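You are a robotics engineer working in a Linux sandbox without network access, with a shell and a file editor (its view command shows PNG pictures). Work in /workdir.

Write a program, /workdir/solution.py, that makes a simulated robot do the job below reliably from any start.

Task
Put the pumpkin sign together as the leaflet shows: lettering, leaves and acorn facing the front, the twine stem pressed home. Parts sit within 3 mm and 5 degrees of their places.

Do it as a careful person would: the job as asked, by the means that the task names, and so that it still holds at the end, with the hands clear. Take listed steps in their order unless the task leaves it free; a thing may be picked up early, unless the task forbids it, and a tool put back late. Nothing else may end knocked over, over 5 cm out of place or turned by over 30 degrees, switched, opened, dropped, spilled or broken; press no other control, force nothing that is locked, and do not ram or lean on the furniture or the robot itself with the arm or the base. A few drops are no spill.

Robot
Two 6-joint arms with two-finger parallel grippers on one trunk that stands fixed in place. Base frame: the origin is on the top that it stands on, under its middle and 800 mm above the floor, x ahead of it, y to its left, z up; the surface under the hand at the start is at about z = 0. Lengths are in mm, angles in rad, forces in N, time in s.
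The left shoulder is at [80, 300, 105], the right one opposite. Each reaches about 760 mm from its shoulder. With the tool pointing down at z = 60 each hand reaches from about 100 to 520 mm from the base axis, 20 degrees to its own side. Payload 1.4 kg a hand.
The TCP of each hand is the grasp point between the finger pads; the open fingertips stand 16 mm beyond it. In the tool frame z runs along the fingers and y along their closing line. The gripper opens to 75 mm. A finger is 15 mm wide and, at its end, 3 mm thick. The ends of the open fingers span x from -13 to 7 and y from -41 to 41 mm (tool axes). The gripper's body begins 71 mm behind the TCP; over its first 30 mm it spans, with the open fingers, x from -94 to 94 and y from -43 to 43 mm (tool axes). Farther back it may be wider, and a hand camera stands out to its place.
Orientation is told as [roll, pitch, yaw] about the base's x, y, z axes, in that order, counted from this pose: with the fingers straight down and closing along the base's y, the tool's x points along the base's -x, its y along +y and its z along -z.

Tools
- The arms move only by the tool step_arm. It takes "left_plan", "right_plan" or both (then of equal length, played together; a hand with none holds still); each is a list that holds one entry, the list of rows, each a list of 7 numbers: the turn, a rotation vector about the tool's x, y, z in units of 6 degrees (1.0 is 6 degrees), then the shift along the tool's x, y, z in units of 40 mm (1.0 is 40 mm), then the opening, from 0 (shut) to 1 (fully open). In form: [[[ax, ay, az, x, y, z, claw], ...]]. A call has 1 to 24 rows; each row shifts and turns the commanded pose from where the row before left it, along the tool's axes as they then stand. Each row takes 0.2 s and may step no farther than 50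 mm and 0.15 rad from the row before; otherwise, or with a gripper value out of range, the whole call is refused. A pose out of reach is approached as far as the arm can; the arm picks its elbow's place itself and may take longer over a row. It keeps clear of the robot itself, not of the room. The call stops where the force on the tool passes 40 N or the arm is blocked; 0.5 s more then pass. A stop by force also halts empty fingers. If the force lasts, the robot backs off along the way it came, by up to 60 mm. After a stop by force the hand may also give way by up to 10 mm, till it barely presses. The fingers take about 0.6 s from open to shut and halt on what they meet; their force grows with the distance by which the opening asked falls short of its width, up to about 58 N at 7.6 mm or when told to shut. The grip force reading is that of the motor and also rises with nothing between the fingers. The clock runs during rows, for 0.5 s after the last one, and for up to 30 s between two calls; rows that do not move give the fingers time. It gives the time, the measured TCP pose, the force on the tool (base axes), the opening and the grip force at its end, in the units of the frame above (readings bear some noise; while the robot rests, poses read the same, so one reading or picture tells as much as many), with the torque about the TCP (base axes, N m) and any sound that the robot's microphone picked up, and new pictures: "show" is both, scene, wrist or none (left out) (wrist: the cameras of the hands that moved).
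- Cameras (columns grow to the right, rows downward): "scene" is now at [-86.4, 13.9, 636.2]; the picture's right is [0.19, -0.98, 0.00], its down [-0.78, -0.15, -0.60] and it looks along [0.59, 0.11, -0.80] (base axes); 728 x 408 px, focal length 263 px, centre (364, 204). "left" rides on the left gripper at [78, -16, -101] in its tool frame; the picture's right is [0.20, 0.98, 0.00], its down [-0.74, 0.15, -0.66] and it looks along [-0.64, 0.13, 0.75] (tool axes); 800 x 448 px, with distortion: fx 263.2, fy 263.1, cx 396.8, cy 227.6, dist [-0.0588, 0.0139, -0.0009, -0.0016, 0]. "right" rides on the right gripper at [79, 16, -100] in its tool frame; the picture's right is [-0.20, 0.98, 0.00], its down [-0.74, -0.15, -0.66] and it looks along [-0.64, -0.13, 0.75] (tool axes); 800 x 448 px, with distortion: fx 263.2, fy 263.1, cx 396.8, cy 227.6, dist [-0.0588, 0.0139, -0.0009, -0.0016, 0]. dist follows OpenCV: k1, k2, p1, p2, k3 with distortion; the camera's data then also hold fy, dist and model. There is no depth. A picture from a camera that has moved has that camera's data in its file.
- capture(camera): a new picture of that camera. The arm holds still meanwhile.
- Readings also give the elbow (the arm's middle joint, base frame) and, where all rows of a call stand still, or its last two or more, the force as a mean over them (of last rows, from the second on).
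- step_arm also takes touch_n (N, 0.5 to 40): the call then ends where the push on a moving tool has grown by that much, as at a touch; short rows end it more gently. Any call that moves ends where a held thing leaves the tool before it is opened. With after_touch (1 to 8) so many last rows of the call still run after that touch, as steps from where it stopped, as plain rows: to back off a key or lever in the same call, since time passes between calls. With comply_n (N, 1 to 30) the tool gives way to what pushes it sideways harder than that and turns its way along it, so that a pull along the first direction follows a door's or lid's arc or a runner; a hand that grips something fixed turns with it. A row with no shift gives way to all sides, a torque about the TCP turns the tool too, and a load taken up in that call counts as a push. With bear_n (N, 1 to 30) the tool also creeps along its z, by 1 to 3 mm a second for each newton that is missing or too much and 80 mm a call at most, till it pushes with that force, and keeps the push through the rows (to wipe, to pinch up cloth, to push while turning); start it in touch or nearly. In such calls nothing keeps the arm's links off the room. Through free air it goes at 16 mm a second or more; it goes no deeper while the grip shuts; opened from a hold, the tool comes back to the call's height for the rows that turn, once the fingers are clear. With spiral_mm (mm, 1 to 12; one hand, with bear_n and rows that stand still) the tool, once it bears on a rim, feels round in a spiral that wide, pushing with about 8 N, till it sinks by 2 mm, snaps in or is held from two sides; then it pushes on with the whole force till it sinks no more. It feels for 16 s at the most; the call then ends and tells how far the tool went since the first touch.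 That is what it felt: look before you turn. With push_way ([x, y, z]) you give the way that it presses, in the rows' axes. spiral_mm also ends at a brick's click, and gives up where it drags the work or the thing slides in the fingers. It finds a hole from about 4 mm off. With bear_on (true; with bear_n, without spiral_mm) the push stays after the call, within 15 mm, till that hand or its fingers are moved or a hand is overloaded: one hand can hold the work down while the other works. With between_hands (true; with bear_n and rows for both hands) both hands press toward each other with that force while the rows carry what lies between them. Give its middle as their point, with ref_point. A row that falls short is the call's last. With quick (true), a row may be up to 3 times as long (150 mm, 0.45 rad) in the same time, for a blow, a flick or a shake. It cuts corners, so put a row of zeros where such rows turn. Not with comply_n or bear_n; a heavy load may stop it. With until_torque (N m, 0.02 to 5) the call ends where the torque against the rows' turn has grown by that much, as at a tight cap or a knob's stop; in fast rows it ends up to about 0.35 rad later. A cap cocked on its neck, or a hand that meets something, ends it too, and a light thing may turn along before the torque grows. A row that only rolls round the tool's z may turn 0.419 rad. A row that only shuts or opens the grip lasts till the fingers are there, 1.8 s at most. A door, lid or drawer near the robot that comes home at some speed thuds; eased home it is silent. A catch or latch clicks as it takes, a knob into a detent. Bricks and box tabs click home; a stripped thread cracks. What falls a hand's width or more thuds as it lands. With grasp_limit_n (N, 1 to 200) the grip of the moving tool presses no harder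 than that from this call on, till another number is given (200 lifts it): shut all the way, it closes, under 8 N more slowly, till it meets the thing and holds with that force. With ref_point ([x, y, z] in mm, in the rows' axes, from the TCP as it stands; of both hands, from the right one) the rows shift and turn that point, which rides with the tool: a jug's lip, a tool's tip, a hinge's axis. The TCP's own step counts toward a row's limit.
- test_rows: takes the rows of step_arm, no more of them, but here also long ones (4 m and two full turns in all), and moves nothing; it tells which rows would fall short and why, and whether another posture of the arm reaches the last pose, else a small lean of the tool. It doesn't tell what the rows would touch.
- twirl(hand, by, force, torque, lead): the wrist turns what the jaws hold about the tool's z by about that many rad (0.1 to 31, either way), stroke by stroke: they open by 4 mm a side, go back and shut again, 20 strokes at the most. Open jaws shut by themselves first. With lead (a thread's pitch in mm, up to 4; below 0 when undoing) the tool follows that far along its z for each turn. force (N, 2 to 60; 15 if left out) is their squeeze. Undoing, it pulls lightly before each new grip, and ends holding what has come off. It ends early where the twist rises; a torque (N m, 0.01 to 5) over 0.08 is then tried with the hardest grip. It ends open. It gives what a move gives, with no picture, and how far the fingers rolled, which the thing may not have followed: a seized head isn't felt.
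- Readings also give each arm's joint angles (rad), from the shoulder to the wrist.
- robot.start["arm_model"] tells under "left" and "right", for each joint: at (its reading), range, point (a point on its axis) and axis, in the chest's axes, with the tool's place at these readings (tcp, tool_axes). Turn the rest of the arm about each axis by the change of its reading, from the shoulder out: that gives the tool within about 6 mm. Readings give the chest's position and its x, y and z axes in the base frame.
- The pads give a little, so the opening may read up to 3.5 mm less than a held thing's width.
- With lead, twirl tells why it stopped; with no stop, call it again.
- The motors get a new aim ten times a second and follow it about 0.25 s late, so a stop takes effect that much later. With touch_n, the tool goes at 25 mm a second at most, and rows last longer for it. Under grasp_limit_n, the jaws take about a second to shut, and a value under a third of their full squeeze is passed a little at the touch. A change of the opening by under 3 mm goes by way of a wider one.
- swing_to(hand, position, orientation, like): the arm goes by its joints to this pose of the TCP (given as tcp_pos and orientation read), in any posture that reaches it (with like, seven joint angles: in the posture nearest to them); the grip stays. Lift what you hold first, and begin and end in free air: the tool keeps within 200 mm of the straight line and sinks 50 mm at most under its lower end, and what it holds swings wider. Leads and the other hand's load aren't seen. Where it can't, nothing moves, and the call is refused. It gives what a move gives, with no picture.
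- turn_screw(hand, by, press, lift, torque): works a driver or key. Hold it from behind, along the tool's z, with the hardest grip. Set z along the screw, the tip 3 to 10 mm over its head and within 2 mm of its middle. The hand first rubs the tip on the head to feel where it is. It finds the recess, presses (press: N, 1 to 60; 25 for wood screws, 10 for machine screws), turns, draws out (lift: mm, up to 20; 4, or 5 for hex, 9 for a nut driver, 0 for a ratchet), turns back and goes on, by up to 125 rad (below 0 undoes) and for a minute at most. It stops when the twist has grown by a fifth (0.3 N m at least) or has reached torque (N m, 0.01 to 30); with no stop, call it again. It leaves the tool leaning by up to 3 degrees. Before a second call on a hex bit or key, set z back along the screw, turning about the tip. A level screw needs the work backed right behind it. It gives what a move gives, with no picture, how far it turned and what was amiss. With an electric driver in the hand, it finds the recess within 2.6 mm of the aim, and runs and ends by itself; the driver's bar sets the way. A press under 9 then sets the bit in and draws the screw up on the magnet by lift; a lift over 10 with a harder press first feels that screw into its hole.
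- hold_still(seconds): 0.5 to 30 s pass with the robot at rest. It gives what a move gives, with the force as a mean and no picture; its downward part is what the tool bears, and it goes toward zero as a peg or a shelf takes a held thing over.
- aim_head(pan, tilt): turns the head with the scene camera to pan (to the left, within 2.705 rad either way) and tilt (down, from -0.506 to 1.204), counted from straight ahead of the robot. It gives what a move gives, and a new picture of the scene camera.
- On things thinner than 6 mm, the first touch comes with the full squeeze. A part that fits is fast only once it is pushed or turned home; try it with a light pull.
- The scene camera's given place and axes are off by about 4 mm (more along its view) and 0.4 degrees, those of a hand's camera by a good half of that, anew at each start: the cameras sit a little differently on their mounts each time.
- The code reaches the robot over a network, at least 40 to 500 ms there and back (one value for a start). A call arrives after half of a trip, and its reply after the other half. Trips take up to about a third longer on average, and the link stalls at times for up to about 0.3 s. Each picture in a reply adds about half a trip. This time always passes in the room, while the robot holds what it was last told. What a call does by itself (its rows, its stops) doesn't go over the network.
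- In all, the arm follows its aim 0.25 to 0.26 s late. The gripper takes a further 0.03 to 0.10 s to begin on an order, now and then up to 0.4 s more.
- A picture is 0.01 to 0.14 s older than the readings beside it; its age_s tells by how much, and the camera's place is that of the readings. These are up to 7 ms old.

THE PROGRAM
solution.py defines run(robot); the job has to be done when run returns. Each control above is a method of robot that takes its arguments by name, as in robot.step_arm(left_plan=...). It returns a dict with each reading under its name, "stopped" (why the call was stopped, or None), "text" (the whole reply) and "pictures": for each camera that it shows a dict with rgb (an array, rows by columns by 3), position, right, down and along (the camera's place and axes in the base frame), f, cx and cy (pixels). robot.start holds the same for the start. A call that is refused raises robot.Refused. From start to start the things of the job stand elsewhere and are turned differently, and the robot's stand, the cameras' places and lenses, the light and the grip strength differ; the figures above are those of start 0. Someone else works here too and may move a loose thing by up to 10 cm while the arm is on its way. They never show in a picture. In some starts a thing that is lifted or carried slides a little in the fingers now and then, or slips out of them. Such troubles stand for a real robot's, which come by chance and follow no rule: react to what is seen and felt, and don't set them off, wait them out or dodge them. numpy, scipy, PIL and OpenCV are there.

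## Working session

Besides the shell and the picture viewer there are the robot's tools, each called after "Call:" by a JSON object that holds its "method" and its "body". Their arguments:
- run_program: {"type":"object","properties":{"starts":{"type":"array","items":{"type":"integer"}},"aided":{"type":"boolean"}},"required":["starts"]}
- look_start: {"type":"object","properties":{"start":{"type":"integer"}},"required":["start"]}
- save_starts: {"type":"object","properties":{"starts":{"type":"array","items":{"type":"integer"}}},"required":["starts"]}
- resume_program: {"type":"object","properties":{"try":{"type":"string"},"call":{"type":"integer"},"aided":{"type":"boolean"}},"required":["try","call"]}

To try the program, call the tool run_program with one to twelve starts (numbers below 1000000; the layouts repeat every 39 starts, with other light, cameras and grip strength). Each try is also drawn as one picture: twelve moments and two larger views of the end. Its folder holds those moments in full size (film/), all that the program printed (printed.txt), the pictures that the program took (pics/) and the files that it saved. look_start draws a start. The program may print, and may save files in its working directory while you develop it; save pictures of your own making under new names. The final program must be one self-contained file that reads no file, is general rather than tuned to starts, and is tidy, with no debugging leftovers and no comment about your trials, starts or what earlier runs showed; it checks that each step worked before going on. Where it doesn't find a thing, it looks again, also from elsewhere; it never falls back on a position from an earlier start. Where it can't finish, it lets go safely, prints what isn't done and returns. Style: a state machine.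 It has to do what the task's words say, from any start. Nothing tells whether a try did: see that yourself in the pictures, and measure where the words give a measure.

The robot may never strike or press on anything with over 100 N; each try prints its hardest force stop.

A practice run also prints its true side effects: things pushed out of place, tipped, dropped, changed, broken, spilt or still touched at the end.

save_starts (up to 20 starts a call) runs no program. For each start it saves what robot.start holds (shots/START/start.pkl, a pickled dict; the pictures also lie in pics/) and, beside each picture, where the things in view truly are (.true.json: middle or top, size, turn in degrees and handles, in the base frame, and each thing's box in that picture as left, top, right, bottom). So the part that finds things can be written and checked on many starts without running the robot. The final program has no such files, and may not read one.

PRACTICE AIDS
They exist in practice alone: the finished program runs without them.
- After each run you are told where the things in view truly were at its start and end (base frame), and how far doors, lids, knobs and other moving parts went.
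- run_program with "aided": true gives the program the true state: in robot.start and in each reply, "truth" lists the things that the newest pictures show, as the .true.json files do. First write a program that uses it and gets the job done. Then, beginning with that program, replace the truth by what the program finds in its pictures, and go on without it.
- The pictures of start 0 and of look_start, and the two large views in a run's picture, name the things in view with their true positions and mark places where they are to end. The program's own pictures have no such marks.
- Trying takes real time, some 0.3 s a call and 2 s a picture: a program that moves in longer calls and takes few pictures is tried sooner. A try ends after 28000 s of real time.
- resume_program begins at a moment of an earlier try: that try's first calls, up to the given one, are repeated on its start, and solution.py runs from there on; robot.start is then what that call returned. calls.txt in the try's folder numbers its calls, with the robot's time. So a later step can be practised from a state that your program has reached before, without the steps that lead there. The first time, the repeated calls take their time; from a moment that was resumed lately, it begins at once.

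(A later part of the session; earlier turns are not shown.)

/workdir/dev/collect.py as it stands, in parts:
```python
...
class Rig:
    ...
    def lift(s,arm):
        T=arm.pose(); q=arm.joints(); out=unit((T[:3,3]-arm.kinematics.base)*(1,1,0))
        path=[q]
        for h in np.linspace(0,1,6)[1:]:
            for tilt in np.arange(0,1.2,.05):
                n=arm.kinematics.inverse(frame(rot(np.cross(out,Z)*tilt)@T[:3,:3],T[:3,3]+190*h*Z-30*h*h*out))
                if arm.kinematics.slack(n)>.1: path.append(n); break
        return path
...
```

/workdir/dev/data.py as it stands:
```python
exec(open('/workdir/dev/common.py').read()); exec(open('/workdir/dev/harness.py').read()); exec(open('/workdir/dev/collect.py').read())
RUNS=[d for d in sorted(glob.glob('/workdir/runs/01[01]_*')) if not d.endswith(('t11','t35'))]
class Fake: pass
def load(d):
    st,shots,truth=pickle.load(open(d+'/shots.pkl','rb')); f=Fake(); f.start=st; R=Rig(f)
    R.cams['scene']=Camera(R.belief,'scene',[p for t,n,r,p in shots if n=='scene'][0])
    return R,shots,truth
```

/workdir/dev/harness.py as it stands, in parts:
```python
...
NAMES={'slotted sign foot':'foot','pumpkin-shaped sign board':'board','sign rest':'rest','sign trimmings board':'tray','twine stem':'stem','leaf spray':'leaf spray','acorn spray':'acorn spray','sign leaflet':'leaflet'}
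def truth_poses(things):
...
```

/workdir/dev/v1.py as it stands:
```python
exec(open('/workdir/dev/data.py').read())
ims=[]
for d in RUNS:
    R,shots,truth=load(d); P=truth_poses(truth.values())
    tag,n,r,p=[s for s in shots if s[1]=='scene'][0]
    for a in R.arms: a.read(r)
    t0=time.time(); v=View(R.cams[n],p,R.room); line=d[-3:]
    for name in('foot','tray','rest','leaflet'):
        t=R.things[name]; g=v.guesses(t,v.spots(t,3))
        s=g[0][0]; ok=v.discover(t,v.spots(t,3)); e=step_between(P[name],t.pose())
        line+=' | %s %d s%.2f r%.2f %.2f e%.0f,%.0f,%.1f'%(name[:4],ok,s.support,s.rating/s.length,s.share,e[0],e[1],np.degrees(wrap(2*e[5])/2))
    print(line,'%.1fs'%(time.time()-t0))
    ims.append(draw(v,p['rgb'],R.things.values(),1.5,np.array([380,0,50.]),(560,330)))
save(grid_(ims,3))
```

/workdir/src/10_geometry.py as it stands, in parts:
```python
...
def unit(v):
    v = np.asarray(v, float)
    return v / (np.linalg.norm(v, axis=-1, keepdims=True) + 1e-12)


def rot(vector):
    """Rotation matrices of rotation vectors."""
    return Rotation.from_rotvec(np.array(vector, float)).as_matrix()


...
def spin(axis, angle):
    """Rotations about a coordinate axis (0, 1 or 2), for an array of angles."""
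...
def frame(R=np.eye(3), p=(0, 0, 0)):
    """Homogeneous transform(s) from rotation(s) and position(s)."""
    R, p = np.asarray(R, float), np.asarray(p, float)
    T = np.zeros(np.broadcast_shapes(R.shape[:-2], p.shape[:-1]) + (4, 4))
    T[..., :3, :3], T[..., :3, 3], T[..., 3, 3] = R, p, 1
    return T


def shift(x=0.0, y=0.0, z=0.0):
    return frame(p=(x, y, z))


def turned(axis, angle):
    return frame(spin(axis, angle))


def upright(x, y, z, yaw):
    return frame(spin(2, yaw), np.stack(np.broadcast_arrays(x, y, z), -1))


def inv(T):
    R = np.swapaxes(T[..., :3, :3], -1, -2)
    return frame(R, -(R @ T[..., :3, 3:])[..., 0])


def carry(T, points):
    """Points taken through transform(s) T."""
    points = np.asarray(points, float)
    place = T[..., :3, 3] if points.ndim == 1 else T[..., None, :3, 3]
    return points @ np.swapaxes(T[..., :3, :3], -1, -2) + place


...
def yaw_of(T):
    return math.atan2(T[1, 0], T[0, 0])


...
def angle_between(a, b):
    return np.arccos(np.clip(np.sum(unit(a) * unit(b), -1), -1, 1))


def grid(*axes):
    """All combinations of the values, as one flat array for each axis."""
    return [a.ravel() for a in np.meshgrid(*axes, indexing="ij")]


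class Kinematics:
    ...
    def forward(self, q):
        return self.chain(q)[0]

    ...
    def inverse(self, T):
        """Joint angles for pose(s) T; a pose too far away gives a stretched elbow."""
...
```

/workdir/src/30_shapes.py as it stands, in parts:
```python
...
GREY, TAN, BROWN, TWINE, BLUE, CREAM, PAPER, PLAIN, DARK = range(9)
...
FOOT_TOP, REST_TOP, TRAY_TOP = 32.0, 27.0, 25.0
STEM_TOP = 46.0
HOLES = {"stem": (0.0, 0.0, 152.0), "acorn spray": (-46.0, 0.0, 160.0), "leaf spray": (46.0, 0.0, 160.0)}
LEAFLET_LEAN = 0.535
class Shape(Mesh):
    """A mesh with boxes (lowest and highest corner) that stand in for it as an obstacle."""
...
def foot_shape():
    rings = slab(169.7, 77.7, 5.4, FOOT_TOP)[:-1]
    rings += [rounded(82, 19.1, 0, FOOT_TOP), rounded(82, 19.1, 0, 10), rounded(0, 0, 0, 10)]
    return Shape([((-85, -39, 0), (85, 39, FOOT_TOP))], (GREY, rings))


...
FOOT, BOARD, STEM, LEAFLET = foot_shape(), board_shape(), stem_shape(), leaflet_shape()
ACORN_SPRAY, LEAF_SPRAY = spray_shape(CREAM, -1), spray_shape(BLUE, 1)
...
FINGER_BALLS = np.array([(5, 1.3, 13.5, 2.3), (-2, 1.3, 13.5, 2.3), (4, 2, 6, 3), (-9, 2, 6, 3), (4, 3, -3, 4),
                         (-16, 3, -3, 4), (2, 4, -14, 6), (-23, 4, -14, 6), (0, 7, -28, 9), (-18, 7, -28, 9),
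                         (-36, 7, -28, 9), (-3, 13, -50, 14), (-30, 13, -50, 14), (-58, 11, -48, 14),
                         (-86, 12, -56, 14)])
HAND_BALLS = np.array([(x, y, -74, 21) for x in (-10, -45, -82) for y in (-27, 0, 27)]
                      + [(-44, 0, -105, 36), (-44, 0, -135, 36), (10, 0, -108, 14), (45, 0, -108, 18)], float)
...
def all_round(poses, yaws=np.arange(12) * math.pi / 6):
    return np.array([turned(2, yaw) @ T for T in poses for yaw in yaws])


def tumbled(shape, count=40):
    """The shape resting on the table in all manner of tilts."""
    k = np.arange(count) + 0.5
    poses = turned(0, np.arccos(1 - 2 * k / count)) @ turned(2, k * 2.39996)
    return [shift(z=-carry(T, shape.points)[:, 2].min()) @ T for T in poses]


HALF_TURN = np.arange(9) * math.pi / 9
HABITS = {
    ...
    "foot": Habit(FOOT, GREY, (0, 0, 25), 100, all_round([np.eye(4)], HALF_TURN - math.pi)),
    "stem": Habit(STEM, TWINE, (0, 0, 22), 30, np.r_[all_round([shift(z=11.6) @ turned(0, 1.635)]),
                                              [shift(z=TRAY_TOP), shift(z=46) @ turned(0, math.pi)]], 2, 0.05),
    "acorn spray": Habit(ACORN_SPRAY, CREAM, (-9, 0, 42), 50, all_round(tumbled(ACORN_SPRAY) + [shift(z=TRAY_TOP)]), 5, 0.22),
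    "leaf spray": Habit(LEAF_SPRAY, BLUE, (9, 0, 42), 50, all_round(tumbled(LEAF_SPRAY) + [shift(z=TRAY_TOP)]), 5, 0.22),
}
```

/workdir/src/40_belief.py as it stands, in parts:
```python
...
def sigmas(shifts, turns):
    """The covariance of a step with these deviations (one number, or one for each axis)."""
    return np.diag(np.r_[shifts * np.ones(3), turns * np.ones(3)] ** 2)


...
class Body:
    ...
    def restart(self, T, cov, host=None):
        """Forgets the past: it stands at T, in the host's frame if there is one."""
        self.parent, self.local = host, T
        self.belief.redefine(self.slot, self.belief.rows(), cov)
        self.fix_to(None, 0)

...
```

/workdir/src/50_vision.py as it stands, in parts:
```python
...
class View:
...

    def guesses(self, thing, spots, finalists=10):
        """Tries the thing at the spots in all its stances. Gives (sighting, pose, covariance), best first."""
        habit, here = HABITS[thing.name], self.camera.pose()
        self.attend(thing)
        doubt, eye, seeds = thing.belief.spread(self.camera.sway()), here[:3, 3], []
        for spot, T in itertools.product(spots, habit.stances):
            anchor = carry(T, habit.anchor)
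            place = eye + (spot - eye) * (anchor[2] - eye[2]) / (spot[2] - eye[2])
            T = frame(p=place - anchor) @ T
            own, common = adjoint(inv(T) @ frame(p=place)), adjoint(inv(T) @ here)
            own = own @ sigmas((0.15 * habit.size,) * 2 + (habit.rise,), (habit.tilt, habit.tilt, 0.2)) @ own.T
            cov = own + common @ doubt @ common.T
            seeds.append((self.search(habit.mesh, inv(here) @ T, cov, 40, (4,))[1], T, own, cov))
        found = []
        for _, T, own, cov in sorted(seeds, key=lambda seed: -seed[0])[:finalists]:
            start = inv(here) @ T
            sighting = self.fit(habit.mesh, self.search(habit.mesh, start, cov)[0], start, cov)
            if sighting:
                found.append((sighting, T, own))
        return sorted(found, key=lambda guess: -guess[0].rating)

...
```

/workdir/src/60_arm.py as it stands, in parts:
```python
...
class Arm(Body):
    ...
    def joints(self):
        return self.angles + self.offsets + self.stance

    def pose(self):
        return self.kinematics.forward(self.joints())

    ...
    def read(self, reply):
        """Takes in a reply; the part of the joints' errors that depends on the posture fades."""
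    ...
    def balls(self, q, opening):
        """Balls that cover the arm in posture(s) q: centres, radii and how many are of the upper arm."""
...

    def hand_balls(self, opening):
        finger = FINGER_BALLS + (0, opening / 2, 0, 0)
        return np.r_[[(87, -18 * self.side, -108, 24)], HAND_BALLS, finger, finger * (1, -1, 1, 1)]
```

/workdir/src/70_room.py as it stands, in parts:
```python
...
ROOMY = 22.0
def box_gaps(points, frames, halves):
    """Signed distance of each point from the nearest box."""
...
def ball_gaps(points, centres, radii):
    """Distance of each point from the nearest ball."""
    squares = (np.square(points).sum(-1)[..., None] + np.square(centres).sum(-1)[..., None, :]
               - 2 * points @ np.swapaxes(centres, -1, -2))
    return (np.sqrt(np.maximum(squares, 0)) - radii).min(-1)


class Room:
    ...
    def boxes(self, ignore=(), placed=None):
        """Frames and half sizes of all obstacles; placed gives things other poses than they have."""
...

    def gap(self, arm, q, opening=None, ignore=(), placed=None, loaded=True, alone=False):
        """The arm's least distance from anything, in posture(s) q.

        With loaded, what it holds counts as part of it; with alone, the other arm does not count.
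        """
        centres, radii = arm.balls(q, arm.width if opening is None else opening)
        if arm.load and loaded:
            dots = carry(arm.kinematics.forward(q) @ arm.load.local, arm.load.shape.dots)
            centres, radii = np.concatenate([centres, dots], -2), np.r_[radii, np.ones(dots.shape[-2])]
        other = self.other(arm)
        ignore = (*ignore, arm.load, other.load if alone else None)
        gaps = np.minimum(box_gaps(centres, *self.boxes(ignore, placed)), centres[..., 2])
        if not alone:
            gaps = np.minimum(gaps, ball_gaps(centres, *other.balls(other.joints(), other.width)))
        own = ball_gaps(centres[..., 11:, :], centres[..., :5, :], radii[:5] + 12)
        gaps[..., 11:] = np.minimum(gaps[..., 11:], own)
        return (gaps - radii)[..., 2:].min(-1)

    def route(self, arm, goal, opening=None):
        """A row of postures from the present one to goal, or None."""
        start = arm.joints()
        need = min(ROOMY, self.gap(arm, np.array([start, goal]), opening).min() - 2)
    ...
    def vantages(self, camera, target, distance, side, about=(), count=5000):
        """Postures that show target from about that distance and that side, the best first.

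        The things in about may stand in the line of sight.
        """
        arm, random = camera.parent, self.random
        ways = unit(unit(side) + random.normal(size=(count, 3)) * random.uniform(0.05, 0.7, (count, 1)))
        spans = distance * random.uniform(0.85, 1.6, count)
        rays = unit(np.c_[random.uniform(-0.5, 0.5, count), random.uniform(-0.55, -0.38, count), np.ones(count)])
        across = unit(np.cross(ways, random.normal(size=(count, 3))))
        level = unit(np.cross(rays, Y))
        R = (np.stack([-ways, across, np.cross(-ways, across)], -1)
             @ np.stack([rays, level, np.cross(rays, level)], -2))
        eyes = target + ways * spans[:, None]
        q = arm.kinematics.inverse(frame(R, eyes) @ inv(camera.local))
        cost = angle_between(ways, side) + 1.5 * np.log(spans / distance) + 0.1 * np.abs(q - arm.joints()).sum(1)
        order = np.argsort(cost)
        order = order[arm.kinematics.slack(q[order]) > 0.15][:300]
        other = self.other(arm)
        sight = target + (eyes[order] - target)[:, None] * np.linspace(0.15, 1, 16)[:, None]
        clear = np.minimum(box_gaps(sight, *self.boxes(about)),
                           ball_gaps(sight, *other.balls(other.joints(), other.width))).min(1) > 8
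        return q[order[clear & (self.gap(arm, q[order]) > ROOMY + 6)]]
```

```bash
cd /workdir && python - <<'E'
s=open('src/30_shapes.py').read()
s=s.replace('''HALF_TURN = np''','''def resting(up, height):
    """The pose in which a thing's own direction up points upwards."""
    return shift(z=height) @ frame(rot(unit(np.cross(up, Z)) * angle_between(up, Z)))


def spray_stances(shape, *usual):
    fine = np.arange(24) * math.pi / 12
    return np.r_[all_round(tumbled(shape)), all_round([shift(z=TRAY_TOP), *usual], fine)]


HALF_TURN = np''')
s=s.replace('''all_round(tumbled(ACORN_SPRAY) + [shift(z=TRAY_TOP)]), 5, 0.22)''','''spray_stances(
        ACORN_SPRAY, resting((-0.64, 0.71, 0.3), 9), resting((0.34, 0.85, 0.41), 11), resting((0, -1, -0.16), 9.7)),
        5, 0.2)''').replace("all_round(tumbled(LEAF_SPRAY) + [shift(z=TRAY_TOP)]), 5, 0.22)","spray_stances(LEAF_SPRAY), 5, 0.2)")
s=s.replace('''np.r_[all_round([shift(z=11.6) @ turned(0, 1.635)]),
                                              [shift(z=TRAY_TOP), shift(z=46) @ turned(0, math.pi)]], 2, 0.05)''','''np.r_[
        all_round([shift(z=11.6) @ turned(0, 1.635)]), [shift(z=TRAY_TOP), shift(z=STEM_TOP) @ turned(0, math.pi)]],
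        2, 0.05)''')
open('src/30_shapes.py','w').write(s)
s=open('src/50_vision.py').read()
s=s.replace("finalists=10","finalists=14")
open('src/50_vision.py','w').write(s)
s=open('src/70_room.py').read()
s=s.replace('''    def gap(self, arm, q, opening=None, ignore=(), placed=None, loaded=True, alone=False):
        """The arm's least distance from anything, in posture(s) q.
''','''    def gaps(self, arm, q, opening=None, ignore=(), placed=None, loaded=True, alone=False):
        """The distance of each of the arm's balls from anything, in posture(s) q.
''').replace('''        return (gaps - radii)[..., 2:].min(-1)
''','''        return (gaps - radii)[..., 2:]

    def gap(self, arm, q, opening=None):
        return self.gaps(arm, q, opening).min(-1)
''')
s=s.replace("rays = unit(np.c_[random.uniform(-0.5, 0.5, count), random.uniform(-0.55, -0.38, count), np.ones(count)])","aside = random.uniform(-0.8, 0.8, count)\n        rays = unit(np.c_[aside, 0.35 * np.abs(aside) - random.uniform(0.42, 0.55, count), np.ones(count)])")
open('src/70_room.py','w').write(s)
E
cat > src/75_grasps.py <<'E'


# ---------------------------------------------------------------- ways to hold things

APPROACH = 45.0


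class Grasps(NamedTuple):
    """Tool poses in a thing's frame, what speaks against each, the thing's width and the opening."""
    poses: np.ndarray
    costs: np.ndarray
    width: float
    opening: float


def grasps(points, closing, along, beyond, costs, width, opening):
    """Grasps with the fingertips that far beyond the points, each with the hand both ways round."""
    points, closing, along = np.broadcast_arrays(points, closing, along)
    poses = [frame(np.stack([np.cross(way, along), way, along], -1), points) @ shift(-1, 0, beyond - 16)
             for way in (closing, -closing)]
    return Grasps(np.concatenate(poses), np.tile(costs, 2), width, opening)


def downward(tilt):
    """Directions in the plane of the sign: straight down, leant towards +x by tilt."""
    return np.c_[np.sin(tilt), 0 * tilt, -np.cos(tilt)]


def foot_grasps():
    """One finger in the slot, the other outside."""
    wall, tilt = grid((-24.3, 24.3), np.linspace(-0.6, 0.6, 7))
    return grasps(np.c_[0 * wall, wall, 0 * wall + 22], Y, downward(tilt), 7, np.abs(tilt), 29.5, 42)


def board_grasps():
    x, tilt = grid((-30, -15, 0, 15, 30), np.linspace(-0.9, 0.9, 13))
    return grasps(np.c_[x, 0 * x, 0 * x + 136], Y, downward(tilt), 14, np.abs(x) / 50, 18, 40)


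def round_grasps(height, tilts, beyond, width, opening):
    """Grasps across a round part, from all sides."""
    turn, tilt = grid(np.arange(24) * math.pi / 12, tilts)
    R = spin(2, turn)
    along = (R @ downward(tilt)[..., None])[..., 0]
    return grasps(height * Z, R[..., 1], along, beyond, 0.5 * np.abs(tilt - np.median(tilts)), width, opening)


def leaf_grasps(side):
    """The leaves pinched flat, clear of the acorn."""
    bearing, lean = grid((0.15, 0.4, 0.65, 0.9), np.linspace(-0.6, 0.6, 7))
    points = 14 * Z - 39 * downward(-side * bearing)
    return grasps(points, Y, downward(-side * (bearing + lean)), 5, np.abs(lean) + np.abs(bearing - 0.4), 5, 26)


FOOT_GRASPS, BOARD_GRASPS = foot_grasps(), board_grasps()
STEM_GRASPS = round_grasps(27, np.linspace(0.3, 1.7, 8), 6.5, 20, 38)
COLLAR_GRASPS = round_grasps(6.5, np.linspace(1.2, 2.1, 7), 5, 15, 29)
LEAF_GRASPS = {"acorn spray": leaf_grasps(-1), "leaf spray": leaf_grasps(1)}


def merits(room, arm, thing, T, options, rise, placed=None):
    """How good each grasp is on the thing at T, which also has to rise that far; -inf where it won't do."""
    tools = T @ options.poses
    q = arm.kinematics.inverse(np.array([tools, tools @ shift(z=-APPROACH / 2), tools @ shift(z=-APPROACH),
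                                         shift(z=rise) @ tools]))
    slack, result = arm.kinematics.slack(q).min(0), np.full(len(tools), -math.inf)
    able = slack > 0.1
    if able.any():
        gaps = room.gaps(arm, q[:3, able], options.opening, placed={**(placed or {}), thing: T}, loaded=False,
                         alone=True).min(0)
        fingers, body = gaps[:, -2 * len(FINGER_BALLS):].min(1), gaps[:, :-2 * len(FINGER_BALLS)].min(1)
        merit = np.minimum(fingers / 4, 1) + np.minimum(body / 20, 1) + np.minimum(slack[able] / 0.3, 1)
        result[able] = np.where((fingers > 0.3) & (body > 1), merit, -math.inf)
    return result
E
cat > dev/r1.py <<'E'
exec(open('/workdir/dev/data.py').read())
R,shots,truth=load(RUNS[2]); TH=R.things
print(R.arms[0].kinematics.low,R.arms[0].kinematics.high)
for name,G,rise in(('foot',FOOT_GRASPS,15),('board',BOARD_GRASPS,35),('stem',STEM_GRASPS,35),('acorn spray',LEAF_GRASPS['acorn spray'],35),('leaf spray',LEAF_GRASPS['leaf spray'],35)):
    print(name)
    for x in(150,200,250,300,350,400):
        row=''
        for a in R.arms:
            for y in(200,150,100,50,0,-50,-100,-150,-200):
                F=upright(x,y,0,-math.pi/2); B=F@shift(z=12); pl={TH['foot']:F}
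                T={'foot':F,'board':B}.get(name)
                if T is None:
                    T=B@shift(*HOLES[name]); pl[TH['board']]=B
                    if name!='stem': pl[TH['stem']]=B@shift(*HOLES['stem'])
                    if name=='leaf spray': pl[TH['acorn spray']]=B@shift(*HOLES['acorn spray'])
                m=merits(R.room,a,TH[name],T,G,rise,pl); row+='%4d'%np.isfinite(m).sum()+('/%.1f'%(m-G.costs).max() if np.isfinite(m).any() else '    ')
            row+=' |'
        print(x,row)
E
python dev/r1.py
```

```text
[-2.4   -1.536  0.035 -1.536 -1.536 -2.059] [2.4   2.059 3.054 1.536 1.536 2.059]
foot
150    0       0       0       0       0       0       0       0       0     |   0       0       0       0       0       0       0       0       0     |
200    0       0       0       0       0       0       0       0       0     |   0       0       0       0       0       0       0       0       0     |
250    0       0       0       0       0       0       0       0       0     |   0       0       0       0       0       0       0       0       0     |
300    0       0       0       0       0       0       0       0       0     |   0       0       0       0       0       0       0       0       0     |
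350    0       0       0       0       0       0       0       0       0     |   0       0       0       0       0       0       0       0       0     |
400    0       0       0       0       0       0       0       0       0     |   0       0       0       0       0       0       0       0       0     |
board
150    0       8/2.4  18/3.0  22/3.0  22/3.0  22/3.0  20/3.0  16/3.0  12/3.0 |  12/3.0  16/3.0  20/3.0  22/3.0  22/3.0  22/3.0  18/3.0   8/2.4   0     |
200    0      10/2.5  24/3.0  22/3.0  22/3.0  22/3.0  19/3.0  15/3.0  10/2.9 |  10/2.9  15/3.0  19/3.0  22/3.0  22/3.0  22/3.0  24/3.0  10/2.5   0     |
250    1/1.2  15/2.6  27/3.0  22/3.0  22/3.0  20/3.0  17/3.0  14/3.0   9/2.9 |   9/2.9  14/3.0  17/3.0  20/3.0  22/3.0  22/3.0  27/3.0  15/2.6   1/1.2 |
300    1/1.2  17/2.6  30/3.0  23/3.0  19/3.0  17/3.0  15/3.0  10/2.9   6/2.6 |   6/2.6  10/2.9  15/3.0  17/3.0  19/3.0  23/3.0  30/3.0  17/2.6   1/1.2 |
350    0      17/2.5  27/2.9  21/3.0  17/3.0  15/3.0  11/2.9   7/2.9   3/2.5 |   3/2.5   7/2.9  11/2.9  15/3.0  17/3.0  21/3.0  27/2.9  17/2.5   0     |
400    0       7/2.3  20/2.7  18/2.9  12/2.9  10/2.9   7/2.8   3/2.5   1/1.7 |   1/1.7   3/2.5   7/2.8  10/2.9  12/2.9  18/2.9  20/2.7   7/2.3   0     |
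stem
150    0       4/2.2  14/2.9  32/3.0  34/3.0  29/3.0  27/3.0  25/3.0  22/3.0 |  22/3.0  25/3.0  27/3.0  29/3.0  34/3.0  32/3.0  14/2.9   4/2.2   0     |
200    3/2.2  12/2.7  21/3.0  40/3.0  35/3.0  37/3.0  30/3.0  27/3.0  26/3.0 |  26/3.0  27/3.0  30/3.0  37/3.0  35/3.0  40/3.0  21/3.0  12/2.7   3/2.2 |
250   14/3.0  22/3.0  38/3.0  40/3.0  37/3.0  41/3.0  39/3.0  34/3.0  27/3.0 |  27/3.0  34/3.0  39/3.0  41/3.0  37/3.0  40/3.0  38/3.0  22/3.0  14/3.0 |
300   29/3.0  42/3.0  44/3.0  41/3.0  51/3.0  47/3.0  43/3.0  38/3.0  31/3.0 |  31/3.0  38/3.0  43/3.0  47/3.0  51/3.0  41/3.0  44/3.0  42/3.0  28/3.0 |
350   41/3.0  42/3.0  49/3.0  51/3.0  53/3.0  43/3.0  40/3.0  33/3.0  29/3.0 |  29/3.0  33/3.0  40/3.0  43/3.0  53/3.0  51/3.0  49/3.0  42/3.0  41/3.0 |
400   43/3.0  51/3.0  52/3.0  50/3.0  46/3.0  45/3.0  36/3.0  30/3.0  24/3.0 |  24/3.0  30/3.0  36/3.0  45/3.0  46/3.0  50/3.0  52/3.0  51/3.0  43/3.0 |
acorn spray
150    0       0       0       1/1.5  11/2.6  15/2.7  15/2.8  15/2.8  13/2.8 |   0       0       0       0       0       0       0       0       0     |
200    0       0       0       0      12/2.5  15/2.6  15/2.8  14/2.8  12/2.6 |   0       0       0       0       0       0       0       0       0     |
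250    0       0       0       0      11/2.4  13/2.6  13/2.6  12/2.6  11/2.6 |   0       0       0       0       0       0       0       0       0     |
300    0       0       0       0      12/2.4  12/2.6  12/2.6  12/2.6   9/2.5 |   0       0       0       0       0       0       0       0       0     |
350    0       0       0       0      13/2.3  11/2.5  11/2.5   9/2.5   7/2.5 |   0       0       0       0       0       0       0       0       0     |
400    0       0       0       0      11/2.1   8/2.4   8/2.5   7/2.4   5/2.4 |   0       0       0       0       0       0       0       0       0     |
leaf spray
150    0       0       0       0       0       0       0       0       0     |  13/2.8  15/2.8  15/2.8  15/2.7  11/2.6   1/1.5   0       0       0     |
200    0       0       0       0       0       0       0       0       0     |  12/2.6  14/2.8  15/2.8  15/2.6  12/2.5   0       0       0       0     |
250    0       0       0       0       0       0       0       0       0     |  11/2.6  12/2.6  13/2.6  13/2.6  11/2.4   0       0       0       0     |
300    0       0       0       0       0       0       0       0       0     |   9/2.5  12/2.6  12/2.6  12/2.6  12/2.4   0       0       0       0     |
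350    0       0       0       0       0       0       0       0       0     |   7/2.5   9/2.5  11/2.5  11/2.5  13/2.3   0       0       0       0     |
400    0       0       0       0       0       0       0       0       0     |   5/2.4   7/2.4   8/2.5   8/2.4  11/2.1   0       0       0       0     |
```

```bash
cd /workdir && cat > dev/lay.py <<'E'
def layout(n):
    T={}
    for f in sorted(glob.glob(f'/workdir/shots/{n}/pics/*true.json')):
        j=json.load(open(f)); j=j['things'] if isinstance(j,dict) else j
        for t in j: T[t['name']]=t
    for d in RUNS:
        if d.endswith(f'start{n}'): T.update(pickle.load(open(d+'/shots.pkl','rb'))[2])
    return T
E
python - <<'E'
exec(open('/workdir/dev/data.py').read()); exec(open('/workdir/dev/lay.py').read())
for n in range(39):
    T={NAMES[k]:t for k,t in layout(n).items() if k in NAMES}
    print(n,' '.join('%s(%d,%d,%d%s)'%(k[:2],*T[k]['centre'][:2],T[k]['yaw'],'/%d'%T[k]['tilt'] if k in('stem','acorn spray') else '') for k in('rest','foot','tray','acorn spray','stem') if k in T))
E
```

```text
0 re(287,145,-72) fo(329,-88,90) tr(293,-328,-108) ac(206,-184,64/99) st(358,-292,-18/0)
1 re(352,117,-118) fo(261,-110,-165) tr(313,-358,-80) ac(459,-180,61/66) st(352,-295,10/0)
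2 re(362,156,-103) fo(356,-35,-179) tr(305,-264,-92) ac(325,-112,157/66) st(443,-198,88/94)
3 re(318,147,-126) fo(286,-89,-102) tr(335,-315,-104) ac(481,-320,-58/99) st(425,-202,164/94)
4 re(374,244,-97) fo(378,12,66) tr(354,-251,-80) ac(154,-121,-72/73) st(394,-188,10/0)
5 re(326,174,-105) fo(349,-81,171) tr(337,-320,-101) ac(307,-171,173/66) st(429,-199,169/94)
6 re(282,69,-96) fo(212,-158,-117) tr(293,-381,-82) ac(368,-228,61/66) st(391,-248,-42/94)
7 re(339,61,-91) fo(387,-182,-60) tr(352,-383,-92) ac(293,-549,71/73) st(404,-330,-2/0)
8 re(322,209,-116) fo(206,-10,177) tr(336,-205,-66) ac(314,-357,1/73) st(450,-79,-77/94)
9 re(251,67,-87) fo(264,-189,112) tr(280,-398,-89) ac(372,-509,99/73) st(350,-255,-174/94)
10 re(337,366,-84) fo(219,136,-67) tr(332,-82,-76) ac(355,106,-27/73) st(367,-17,14/0)
11 re(301,207,-121) fo(289,-39,-174) tr(350,-303,-84) ac(261,-108,179/63) st(394,-242,6/0)
12 re(339,213,-117) fo(313,22,-177) tr(334,-188,-92) ac(401,-312,-56/66) st(386,-136,-2/0)
13 re(267,162,-60) fo(177,-65,-178) tr(293,-339,-94) ac(285,-185,-16/99) st(376,-209,10/94)
14 re(326,108,-92) fo(233,-86,14) tr(356,-319,-96) ac(231,-166,163/66) st(412,-270,-6/0)
15 re(317,234,-103) fo(235,8,178) tr(334,-258,-94) ac(238,-121,34/73) st(497,-205,-95/94)
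16 re(331,87,-95) fo(368,-162,95) tr(350,-455,-86) ac(203,-480,10/73) st(396,-396,4/0)
17 fo(283,-152,-158) ac(194,-430,-20/73) st(397,-396,-3/0)
18 re(367,233,-110) fo(278,-9,172) tr(353,-222,-94) ac(497,-333,-125/99) st(406,-171,-4/0)
19 re(286,437,-92) fo(212,188,124) tr(290,-55,-90) ac(113,-41,-55/73) st(340,0,0/0)
20 re(300,482,-75) fo(253,217,123) tr(303,-11,-80) ac(595,-120,21/73) st(343,52,10/0)
21 re(307,465,-86) fo(267,204,-135) ac(188,19,-115/73) st(421,126,-13/94)
22 re(312,459,-83) fo(247,222,-143) ac(200,5,-168/66) st(475,7,-92/94)
23 fo(210,-189,-4) tr(282,-437,-89) ac(341,-272,-129/73) st(331,-381,1/0)
24 fo(182,-91,-159) tr(302,-375,-82) ac(235,-221,-81/73) st(325,-229,178/94)
25 fo(309,-160,-7) ac(545,-426,21/73) st(464,-331,-102/94)
26 re(343,258,-106) fo(203,-32,-11) tr(307,-229,-93) ac(408,-48,-171/66) st(418,-99,-34/94)
27 re(302,438,-78) fo(295,223,159) tr(339,-10,-88) ac(211,6,-18/73) st(430,79,74/1)
28 fo(288,-224,157) tr(298,-401,-87) ac(304,-542,7/73) st(346,-344,3/0)
29 re(324,376,-71) fo(233,141,147) tr(315,-92,-60) ac(429,-195,39/66) st(359,78,-121/94)
30 re(339,353,-78) fo(279,99,-154) tr(315,-105,-77) ac(166,-20,84/99) st(434,31,95/94)
31 re(366,267,-87) fo(371,39,-29) tr(356,-170,-98) ac(216,-173,27/73) st(413,-122,-8/0)
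32 re(338,204,-86) fo(210,12,94) tr(311,-243,-63) ac(547,-382,43/73) st(412,-139,-67/94)
33 re(285,128,-83) fo(167,-101,-27) tr(302,-330,-79) ac(409,-394,-149/37) st(341,-266,11/0)
34 re(339,152,-112) fo(230,-92,135) tr(324,-296,-88) ac(533,-378,170/73) st(429,-153,-2/94)
35 re(378,274,-90) fo(320,50,150) tr(317,-162,-101) ac(400,-352,8/73) st(436,-112,-94/0)
36 re(308,477,-97) fo(338,255,-27) ac(496,-96,-20/73) st(341,104,14/0)
37 re(307,446,-101) fo(239,218,22) ac(157,-62,-91/73) st(385,138,178/94)
38 re(308,460,-64) fo(242,216,74) ac(179,-112,-113/73) st(390,50,0/0)
```

```bash
cd /workdir && python - <<'E'
s=open('src/30_shapes.py').read()
s=s.replace('''    return Shape([((-85, -39, 0), (85, 39, FOOT_TOP))], (GREY, rings))''','''    walls = [((-85, -39, 0), (85, -9.5, FOOT_TOP)), ((-85, 9.5, 0), (85, 39, FOOT_TOP)), ((-41, -10, 0), (41, 10, 10)),
             ((-85, -10, 0), (-41, 10, FOOT_TOP)), ((41, -10, 0), (85, 10, FOOT_TOP))]
    return Shape(walls, (GREY, rings))''')
open('src/30_shapes.py','w').write(s)
s=open('src/75_grasps.py').read()
s=s.replace('''    x, tilt = grid((-30, -15, 0, 15, 30), np.linspace(-0.9, 0.9, 13))
    return grasps(np.c_[x, 0 * x, 0 * x + 136], Y, downward(tilt), 14, np.abs(x) / 50, 18, 40)''','''    x, z, tilt = grid(np.arange(-60, 61, 15), (95, 110, 122, 134), np.linspace(-1.5, 1.5, 21))
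    return grasps(np.c_[x, 0 * x, z], Y, downward(tilt), 14, np.abs(x) / 50, 18, 44)''')
s=s.replace("able = slack > 0.1","able = slack > 0.06")
open('src/75_grasps.py','w').write(s)
E
cat > dev/r2.py <<'E'
exec(open('/workdir/dev/data.py').read()); exec(open('/workdir/dev/lay.py').read())
R,shots,truth=load(RUNS[2]); TH=R.things; G=BOARD_GRASPS; L=R.arms[0]
pl=[merits(R.room,L,TH['board'],upright(x,0,12,-math.pi/2),G,30) for x in(140,300)]
for n in range(39):
    P=truth_poses(layout(n).values())
    if 'rest' not in P: continue
    for k,t in TH.items():
        t.known=k in P and k in('rest','leaflet','tray')
        if t.known: t.restart(P[k],sigmas(1,.01))
    B=P['rest']@shift(z=7); row='%d %s %d'%(n,B[:2,3],np.degrees(yaw_of(B)))
    for a in R.arms:
        m=merits(R.room,a,TH['board'],B,G,25); row+='  %s %d'%(a.name,np.isfinite(m).sum())
        if a is L:
          for p in pl:
            c=np.minimum(m,p)-G.costs; k=c.argmax(); row+=' [%d %.1f x%.0f z%.0f t%.1f]'%(np.isfinite(c).sum(),c[k],G.poses[k,0,3],G.poses[k,2,3],math.atan2(G.poses[k,0,2],-G.poses[k,2,2]))
    print(row)
E
python dev/r2.py
```

```text
0 [287. 145.] -72  left 91 [81 3.0 x0 z136 t0.5] [62 2.9 x0 z136 t0.5]  right 68
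1 [352. 117.] -118  left 0 [0 -inf x-58 z94 t-1.5] [0 -inf x-58 z94 t-1.5]  right 79
2 [362. 156.] -103  left 7 [7 1.0 x15 z112 t0.3] [6 1.0 x15 z112 t0.3]  right 62
3 [318. 147.] -126  left 11 [1 0.3 x61 z112 t0.1] [0 -inf x-58 z94 t-1.5]  right 76
4 [374. 244.] -97  left 3 [3 0.6 x45 z112 t0.3] [2 0.6 x45 z112 t0.3]  right 36
5 [326. 174.] -105  left 33 [22 1.5 x1 z112 t0.1] [15 1.5 x0 z112 t0.3]  right 64
6 [282.  69.] -96  left 89 [76 2.6 x0 z124 t0.5] [59 2.6 x0 z124 t0.5]  right 107
7 [339.  61.] -91  left 41 [35 2.3 x-0 z136 t0.6] [35 2.3 x-0 z136 t0.6]  right 91
8 [322. 209.] -116  left 34 [2 0.6 x46 z112 t0.1] [0 -inf x-58 z94 t-1.5]  right 57
9 [251.  67.] -87  left 84 [80 3.0 x0 z136 t0.5] [59 2.9 x0 z136 t0.5]  right 110
10 [337. 366.] -84  left 32 [1 0.3 x61 z112 t0.1] [0 -inf x-58 z94 t-1.5]  right 14
11 [301. 207.] -121  left 41 [1 0.3 x61 z112 t0.1] [0 -inf x-58 z94 t-1.5]  right 59
12 [339. 213.] -117  left 34 [0 -inf x-58 z94 t-1.5] [0 -inf x-58 z94 t-1.5]  right 52
13 [267. 162.] -59  left 98 [87 3.0 x0 z136 t0.5] [67 3.0 x-0 z136 t0.6]  right 92
14 [326. 108.] -92  left 84 [66 2.3 x-0 z136 t0.6] [58 2.3 x-0 z136 t0.6]  right 83
15 [317. 234.] -103  left 30 [7 1.2 x16 z112 t0.1] [3 0.9 x30 z112 t0.3]  right 48
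16 [331.  87.] -95  left 69 [53 2.2 x-0 z136 t0.6] [53 2.2 x-0 z136 t0.6]  right 88
18 [367. 233.] -110  left 12 [0 -inf x-58 z94 t-1.5] [0 -inf x-58 z94 t-1.5]  right 42
19 [286. 437.] -92  left 130 [0 -inf x-58 z94 t-1.5] [0 -inf x-58 z94 t-1.5]  right 9
20 [300. 482.] -75  left 95 [0 -inf x-58 z94 t-1.5] [0 -inf x-58 z94 t-1.5]  right 0
21 [307. 465.] -86  left 148 [0 -inf x-58 z94 t-1.5] [0 -inf x-58 z94 t-1.5]  right 0
22 [312. 459.] -83  left 123 [0 -inf x-58 z94 t-1.5] [0 -inf x-58 z94 t-1.5]  right 0
26 [343. 258.] -106  left 32 [1 0.3 x61 z112 t0.1] [0 -inf x-58 z94 t-1.5]  right 40
27 [302. 438.] -78  left 72 [0 -inf x-58 z94 t-1.5] [0 -inf x-58 z94 t-1.5]  right 1
29 [324. 376.] -71  left 32 [10 1.5 x1 z112 t0.1] [4 0.9 x30 z112 t0.3]  right 6
30 [339. 353.] -78  left 25 [7 1.2 x16 z112 t0.1] [3 0.9 x30 z112 t0.3]  right 13
31 [366. 267.] -87  left 16 [15 1.5 x1 z112 t0.1] [9 1.5 x0 z112 t0.3]  right 28
32 [338. 204.] -86  left 78 [54 2.3 x0 z136 t0.5] [42 2.3 x0 z136 t0.5]  right 45
33 [285. 128.] -83  left 86 [76 2.8 x0 z136 t0.5] [59 2.8 x0 z136 t0.5]  right 83
34 [339. 152.] -112  left 8 [8 1.1 x15 z112 t0.3] [5 1.1 x15 z112 t0.3]  right 69
35 [378. 274.] -90  left 4 [4 0.9 x30 z112 t0.3] [3 0.9 x30 z112 t0.3]  right 27
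36 [308. 477.] -97  left 179 [0 -inf x-58 z94 t-1.5] [0 -inf x-58 z94 t-1.5]  right 0
37 [307. 446.] -101  left 175 [0 -inf x-58 z94 t-1.5] [0 -inf x-58 z94 t-1.5]  right 8
38 [308. 460.] -64  left 17 [1 0.3 x61 z112 t0.1] [0 -inf x-58 z94 t-1.5]  right 0
```

```bash
cd /workdir
python - <<'E'
s=open('/workdir/src/75_grasps.py').read()
s=s[:s.index('FOOT_GRASPS, BOARD_GRASPS =')]
s=s.replace('''class Grasps(NamedTuple):
    """Tool poses in a thing's frame, what speaks against each, the thing's width and the opening."""
    poses: np.ndarray
    costs: np.ndarray
    width: float
    opening: float
''','''class Grasp(NamedTuple):
    """The tool's pose in a thing's frame, what speaks against it, the thing's width there and the opening."""
    pose: np.ndarray
    cost: float
    width: float
    opening: float
''').replace('''    poses = [frame(np.stack([np.cross(way, along), way, along], -1), points) @ shift(-1, 0, beyond - 16)
             for way in (closing, -closing)]
    return Grasps(np.concatenate(poses), np.tile(costs, 2), width, opening)''','''    return [Grasp(T @ shift(-1, 0, beyond - 16), cost, width, opening) for way in (closing, -closing)
            for T, cost in zip(frame(np.stack([np.cross(way, along), way, along], -1), points), costs)]''')
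s=s.replace("np.linspace(-0.6, 0.6, 7))\n    points = 14","np.linspace(-1.2, 1.2, 13))\n    points = 14").replace("np.abs(lean) + np.abs(bearing - 0.4), 5, 26","0.5 * lean ** 2 + 0.5 * np.abs(bearing - 0.4),\n                  5, 26")
s+='''GRASPS = {"foot": foot_grasps(), "board": board_grasps(),
          "stem": round_grasps(27, np.linspace(0.3, 1.7, 8), 6.5, 20, 38),
          "acorn spray": leaf_grasps(-1), "leaf spray": leaf_grasps(1)}
COLLAR_GRASPS = round_grasps(6.5, np.linspace(1.2, 2.1, 7), 5, 15, 29)
RISE = {"foot": 20.0, "board": 27.0, "stem": 27.0, "acorn spray": 27.0, "leaf spray": 27.0}
NEVER = -math.inf


class Planner:
    """Chooses hands and grasps for taking a part to one of its equally good goal poses."""

    def __init__(self, room):
        self.room = room

    def merits(self, arm, part, T, options):
        """How good each grasp is on the part at T, from the approach to the lift."""
        tools, result = T @ np.array([grasp.pose for grasp in options]), np.full(len(options), NEVER)
        q = arm.kinematics.inverse(np.array([tools, tools @ shift(z=-APPROACH / 2), tools @ shift(z=-APPROACH),
                                             shift(z=RISE[part.name]) @ tools]))
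        slack = arm.kinematics.slack(q).min(0)
        able = slack > 0.06
        if able.any():
            gaps = self.room.gaps(arm, q[:3, able], options[0].opening, {part: T}, alone=True).min(0)
            fingers, body = gaps[:, -2 * len(FINGER_BALLS):].min(1), gaps[:, :-2 * len(FINGER_BALLS)].min(1)
            merit = np.minimum(fingers / 4, 1) + np.minimum(body / 15, 1) + np.minimum(slack[able] / 0.25, 1)
            result[able] = np.where((fingers > 0) & (body > 1), merit, NEVER)
        return result

    def placing(self, arm, part, goals, options):
        """The merit of each grasp at each goal."""
        return np.array([self.merits(arm, part, T, options) for T in goals])

    def picks(self, part, goals):
        """Ways to pick the part up, as (arm, grasp), the best first; those that need no handover lead."""
        options, found = GRASPS[part.name], []
        places = {arm: self.placing(arm, part, goals, options).max(0) for arm in self.room.arms}
        for arm in self.room.arms:
            handovers = 1.2 if places[self.room.other(arm)].max() > 1.5 else 2.4
            if part.name == "foot":
                handovers = math.inf
            merits = self.merits(arm, part, part.pose(), options)
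            found += [(merit + max(place - 3, -handovers) - grasp.cost, arm, grasp)
                      for merit, place, grasp in zip(merits, places[arm], options)]
            if "spray" in part.name:
                merits = self.merits(arm, part, part.pose(), COLLAR_GRASPS)
                found += [(merit - handovers - grasp.cost, arm, grasp) for merit, grasp in zip(merits, COLLAR_GRASPS)]
        return [(arm, grasp) for merit, arm, grasp in sorted(found, key=lambda way: -way[0]) if merit > NEVER]

    def meetings(self, giver, part, goals, held):
        """Handovers from the grasp held, as (the taker's grasp, the part's pose), the best first."""
        taker, options = self.room.other(giver), GRASPS[part.name]
        merits = np.maximum(self.placing(taker, part, goals, options).max(0), 0) - [grasp.cost for grasp in options]
        tools = np.array([grasp.pose for grasp in options])
        theirs, mine = giver.hand_balls(held.opening, True), taker.hand_balls(options[0].opening, True)
        centres = carry(np.array([tools, tools @ shift(z=-APPROACH / 2)]), mine[:, :3])
        apart = (ball_gaps(centres, carry(held.pose, theirs[:, :3]), theirs[:, 3]) - mine[:, 3]).min((0, 2))
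        clear = (box_gaps(centres, part.shape.boxes, part.shape.halves) - mine[:, 3]).min((0, 2))
        merits = np.where((apart > 4) & (clear > 1), merits + np.minimum(apart / 15, 1.5), NEVER)
        for k in np.argsort(-merits)[:12]:
            if merits[k] > NEVER:
                yield from ((options[k], T) for T in self.venues(giver, part, held, options[k])[:2])

    def venues(self, giver, part, held, grasp, count=6000):
        """Poses of the part in free air that suit both hands' grasps, the best first."""
        taker, random = self.room.other(giver), self.room.random
        places = random.uniform((220, -100, 150), (380, 100, 380), (count, 3))
        poses = frame(Rotation.random(count, random).as_matrix(), places) @ inv(held.pose) @ frame(held.pose[:3, :3])
        ways = [arm.kinematics.inverse(np.array([poses @ tool, poses @ tool @ shift(z=-APPROACH)]))
                for arm, tool in ((giver, held.pose), (taker, grasp.pose))]
        slack = np.minimum(giver.kinematics.slack(ways[0]), taker.kinematics.slack(ways[1])).min(0)
        best = np.argsort(-slack)[:150]
        gap = np.minimum(*(self.room.gaps(arm, q[:, best], 40, alone=True).min((0, 2))
                           for arm, q in zip((giver, taker), ways)))
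        whole = carry(poses[best], part.shape.dots)
        gap = np.minimum(gap, np.minimum(box_gaps(whole, *self.room.boxes((part,))), whole[..., 2]).min(1))
        (mine, radii), (theirs, sizes) = giver.balls(ways[0][0, best], 40), taker.balls(ways[1][0, best], 40)
        gap = np.minimum(gap, (ball_gaps(mine[:, :13], theirs, sizes) - radii[:13]).min(1))
        merit = np.minimum(slack[best], 0.6) + np.minimum(gap / 150, 0.3)
        return [poses[best[k]] for k in np.argsort(-merit) if slack[best[k]] > 0.15 and gap[k] > ROOMY]
'''
s=s.replace(" @ inv(held.pose) @ frame(held.pose[:3, :3])"," @ frame(p=-held.pose[:3, 3])")
open('/workdir/src/75_grasps.py','w').write(s)
s=open('/workdir/src/60_arm.py').read()
s=s.replace('''    def hand_balls(self, opening):
        finger = FINGER_BALLS + (0, opening / 2, 0, 0)
        return np.r_[[(87, -18 * self.side, -108, 24)], HAND_BALLS, finger, finger * (1, -1, 1, 1)]''','''    def hand_balls(self, opening, with_wrist=False):
        finger = FINGER_BALLS + (0, opening / 2, 0, 0)
        wrist = np.r_[-self.kinematics.hand, 50].reshape(1, 4)[:with_wrist]
        return np.r_[wrist, [(87, -18 * self.side, -108, 24)], HAND_BALLS, finger, finger * (1, -1, 1, 1)]''')
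open('/workdir/src/60_arm.py','w').write(s)
s=open('/workdir/src/70_room.py').read()
a=s.index('    def gaps('); b=s.index('    def gap(')
s=s[:a]+'''    def gaps(self, arm, q, opening=None, placed=None, alone=False):
        """The distance of each of the arm's balls from anything, in posture(s) q.

        What it holds counts as part of it. With alone, neither that nor the other arm counts.
        """
        centres, radii = arm.balls(q, arm.width if opening is None else opening)
        other = self.other(arm)
        if arm.load and not alone:
            dots = carry(arm.kinematics.forward(q) @ arm.load.local, arm.load.shape.dots)
            centres, radii = np.concatenate([centres, dots], -2), np.r_[radii, np.ones(dots.shape[-2])]
        ignore = {arm.load, other.load if alone else None} - set(placed or ())
        gaps = np.minimum(box_gaps(centres, *self.boxes(ignore, placed)), centres[..., 2])
        if not alone:
            gaps = np.minimum(gaps, ball_gaps(centres, *other.balls(other.joints(), other.width)))
        own = ball_gaps(centres[..., 11:, :], centres[..., :5, :], radii[:5] + 12)
        gaps[..., 11:] = np.minimum(gaps[..., 11:], own)
        return (gaps - radii)[..., 2:]

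'''+s[b:]
open('/workdir/src/70_room.py','w').write(s)
E
cat > dev/r3.py <<'E'
exec(open('/workdir/dev/data.py').read()); exec(open('/workdir/dev/lay.py').read())
R,shots,truth=load(RUNS[2]); TH=R.things; PL=Planner(R.room); print(R.arms[0].kinematics.hand)
ST={73:resting((-0.64, 0.71, 0.3), 9),66:resting((0.34, 0.85, 0.41), 11),99:resting((0, -1, -0.16), 9.7)}; ST[63]=ST[66]; ST[37]=ST[73]
def setup(n):
    T=layout(n); P=truth_poses(T.values())
    if 'rest' not in P or 'tray' not in P: return
    P['board']=P['rest']@shift(z=7); P['leaf spray']=P['tray']@shift(-10,-60,25)
    for k,S in(('acorn spray',None),('twine stem',shift(z=11.6)@turned(0,1.635))):
        t=T[k]
        if t['tilt']<10: continue
        S=ST[t['tilt']] if S is None else S; S=turned(2,math.radians(t['yaw'])-yaw_of(S))@S; sh=TH[NAMES[k]].shape
        P[NAMES[k]]=frame(p=(np.array(t['centre'])-carry(S,sh.middle))*(1,1,0))@S
    P.setdefault('leaflet',upright(450,0,3,-1.57)@turned(0,-LEAFLET_LEAN))
    for k,t in TH.items(): t.restart(P[k],sigmas(1,.01)); t.known=True
    return P
if __name__=='__main__':
  for n in range(39):
    P=setup(n)
    if not P: continue
    t0=time.time(); S=[]
    for x in range(130,400,10):
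        F=upright(x,0,0,-math.pi/2); d=carry(F,FOOT.dots); S.append((min(box_gaps(d,*R.room.boxes((TH['foot'],))).min(),25)-abs(x-260)/20,x,F))
    g,x,F=max(S,key=lambda s:s[0]); row='%d x%d g%.0f'%(n,x,g+abs(x-260)/20); B=F@shift(z=12)
    for name in('foot','board','stem','acorn spray','leaf spray'):
        t=TH[name]; goals={'foot':[F,F@turned(2,math.pi)],'board':[B]}.get(name) or [B@shift(*HOLES[name])@turned(2,a) for a in(np.arange(12)*math.pi/6 if name=='stem' else [0])]
        pk=PL.picks(t,goals); row+=' | %s'%name[:2]
        if pk:
            arm,g=pk[0]; row+=' %s%.1f'%(arm.name[0],PL.merits(arm,t,t.pose(),[g])[0])
            for k in range(3):
                m=PL.placing(arm,t,goals,[g]).max()
                if m>1.5: row+=' P%.1f'%m; break
                arm.load=t; mt=next(PL.meetings(arm,t,goals,g),None); arm.load=None
                if not mt: row+=' NOMEET'; break
                arm=R.room.other(arm); g=mt[0]; row+='>'+arm.name[0]
        else: row+=' NONE'
        t.restart(goals[0],sigmas(1,.01))
    print(row,'%.0fs'%(time.time()-t0),flush=True)
E
python dev/r3.py
```

```text
[ 43.994  -0.046 166.347]
0 x180 g25 | fo r3.0 P3.0 | bo l3.0 P3.0 | st r2.9 P3.0 | ac r2.8>l P3.0 | le r2.6>l>r>l 1s
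1 x180 g25 | fo r3.0 P3.0 | bo r3.0 P3.0 | st r3.0 P3.0 | ac r2.8>l P3.0 | le r3.0>l>r>l 1s
2 x210 g25 | fo r3.0 P3.0 | bo r3.0 P3.0 | st NONE | ac NONE | le r2.7>l>r>l 0s
3 x140 g25 | fo r3.0 P3.0 | bo r3.0 P3.0 | st NONE | ac r2.5>l P3.0 | le r2.4 P2.6 0s
4 x260 g25 | fo r3.0 P3.0 | bo r3.0 P3.0 | st l3.0 P3.0 | ac l1.6>r P2.8 | le r2.8>l>r>l 0s
5 x170 g25 | fo r3.0 P3.0 | bo r3.0 P3.0 | st NONE | ac l3.0>r>l>r | le r2.3 P2.5 0s
6 x140 g25 | fo r3.0 P3.0 | bo r3.0 P3.0 | st NONE | ac r2.8>l P3.0 | le r3.0>l>r>l 0s
7 x210 g25 | fo r3.0 P3.0 | bo r3.0 P3.0 | st r3.0 P3.0 | ac r2.0 NOMEET | le r2.9>l>r>l 1s
8 x230 g25 | fo l3.0 P3.0 | bo r3.0 P3.0 | st r2.5 NOMEET | ac r3.0 NOMEET | le r2.8>l>r>l 1s
9 x130 g22 | fo r3.0 P3.0 | bo l3.0 P3.0 | st r2.6 P3.0 | ac r2.8>l P3.0 | le r2.9>l>r>l 1s
10 x150 g25 | fo l3.0 P3.0 | bo r3.0>l P3.0 | st l3.0 P3.0 | ac l2.6 P3.0 | le r3.0 P3.0 1s
11 x170 g25 | fo l3.0 P3.0 | bo r3.0 P3.0 | st l3.0 P3.0 | ac r2.3>l P3.0 | le r2.8>l>r>l 1s
12 x180 g25 | fo l3.0 P3.0 | bo r3.0 P3.0 | st l3.0 P3.0 | ac r2.9>l>r P3.0 | le r3.0 P3.0 1s
13 x170 g25 | fo l3.0 P3.0 | bo l3.0 P3.0 | st r2.5 P3.0 | ac l2.1>r P3.0 | le r2.6>l>r>l 1s
14 x190 g25 | fo r3.0 P3.0 | bo r3.0 P3.0 | st r3.0 P3.0 | ac r2.2>l P3.0 | le r2.7>l>r>l 1s
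15 x320 g25 | fo r3.0 P3.0 | bo r3.0 P3.0 | st NONE | ac r2.8>l P2.6 | le r2.7 P2.5 0s
16 x190 g25 | fo r3.0 P3.0 | bo r3.0 P3.0 | st r3.0 P3.0 | ac r3.0>l>r>l | le r3.0>l>r>l 1s
18 x260 g25 | fo l3.0 P3.0 | bo r3.0 P3.0 | st l3.0 P3.0 | ac r2.5>l P3.0 | le r2.7 P2.8 1s
19 x260 g0 | fo NONE | bo r3.0 P3.0 | st l3.0 P3.0 | ac r2.0>l P2.8 | le NONE 0s
20 x130 g25 | fo l3.0 P3.0 | bo l2.5>r>l P2.8 | st l3.0 P3.0 | ac r3.0>l>r>l | le r3.0 P3.0 1s
26 x260 g25 | fo l3.0 P3.0 | bo r3.0 P3.0 | st NONE | ac r2.7>l P2.9 | le r2.4 P2.8 0s
27 x130 g19 | fo l3.0 P3.0 | bo l2.3>r>l P3.0 | st l3.0 P3.0 | ac NONE | le r3.0 P3.0 1s
29 x130 g21 | fo l3.0 P3.0 | bo l2.2 P3.0 | st r2.0 P3.0 | ac r2.9>l P3.0 | le r2.6 P2.6 0s
30 x260 g0 | fo l3.0 P3.0 | bo r3.0 P2.9 | st NONE | ac NONE | le r3.0 P2.9 0s
31 x210 g25 | fo r2.9 P3.0 | bo r3.0 P3.0 | st l3.0 P3.0 | ac r1.6>l P2.4 | le r3.0 P3.0 0s
32 x220 g25 | fo l3.0 P3.0 | bo l2.5 P2.9 | st r2.5 NOMEET | ac r3.0>l>r>l | le r2.8>l>r>l 1s
33 x160 g25 | fo r3.0 P3.0 | bo l3.0 P3.0 | st r3.0 P3.0 | ac r2.4>l P3.0 | le r2.8>l>r>l 1s
34 x170 g25 | fo r3.0 P3.0 | bo r3.0 P3.0 | st r2.8 P3.0 | ac r2.6 NOMEET | le r2.7>l>r>l 1s
35 x170 g25 | fo l3.0 P3.0 | bo r3.0 P3.0 | st l3.0 P3.0 | ac r3.0>l>r>l | le r3.0 P3.0 0s
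```

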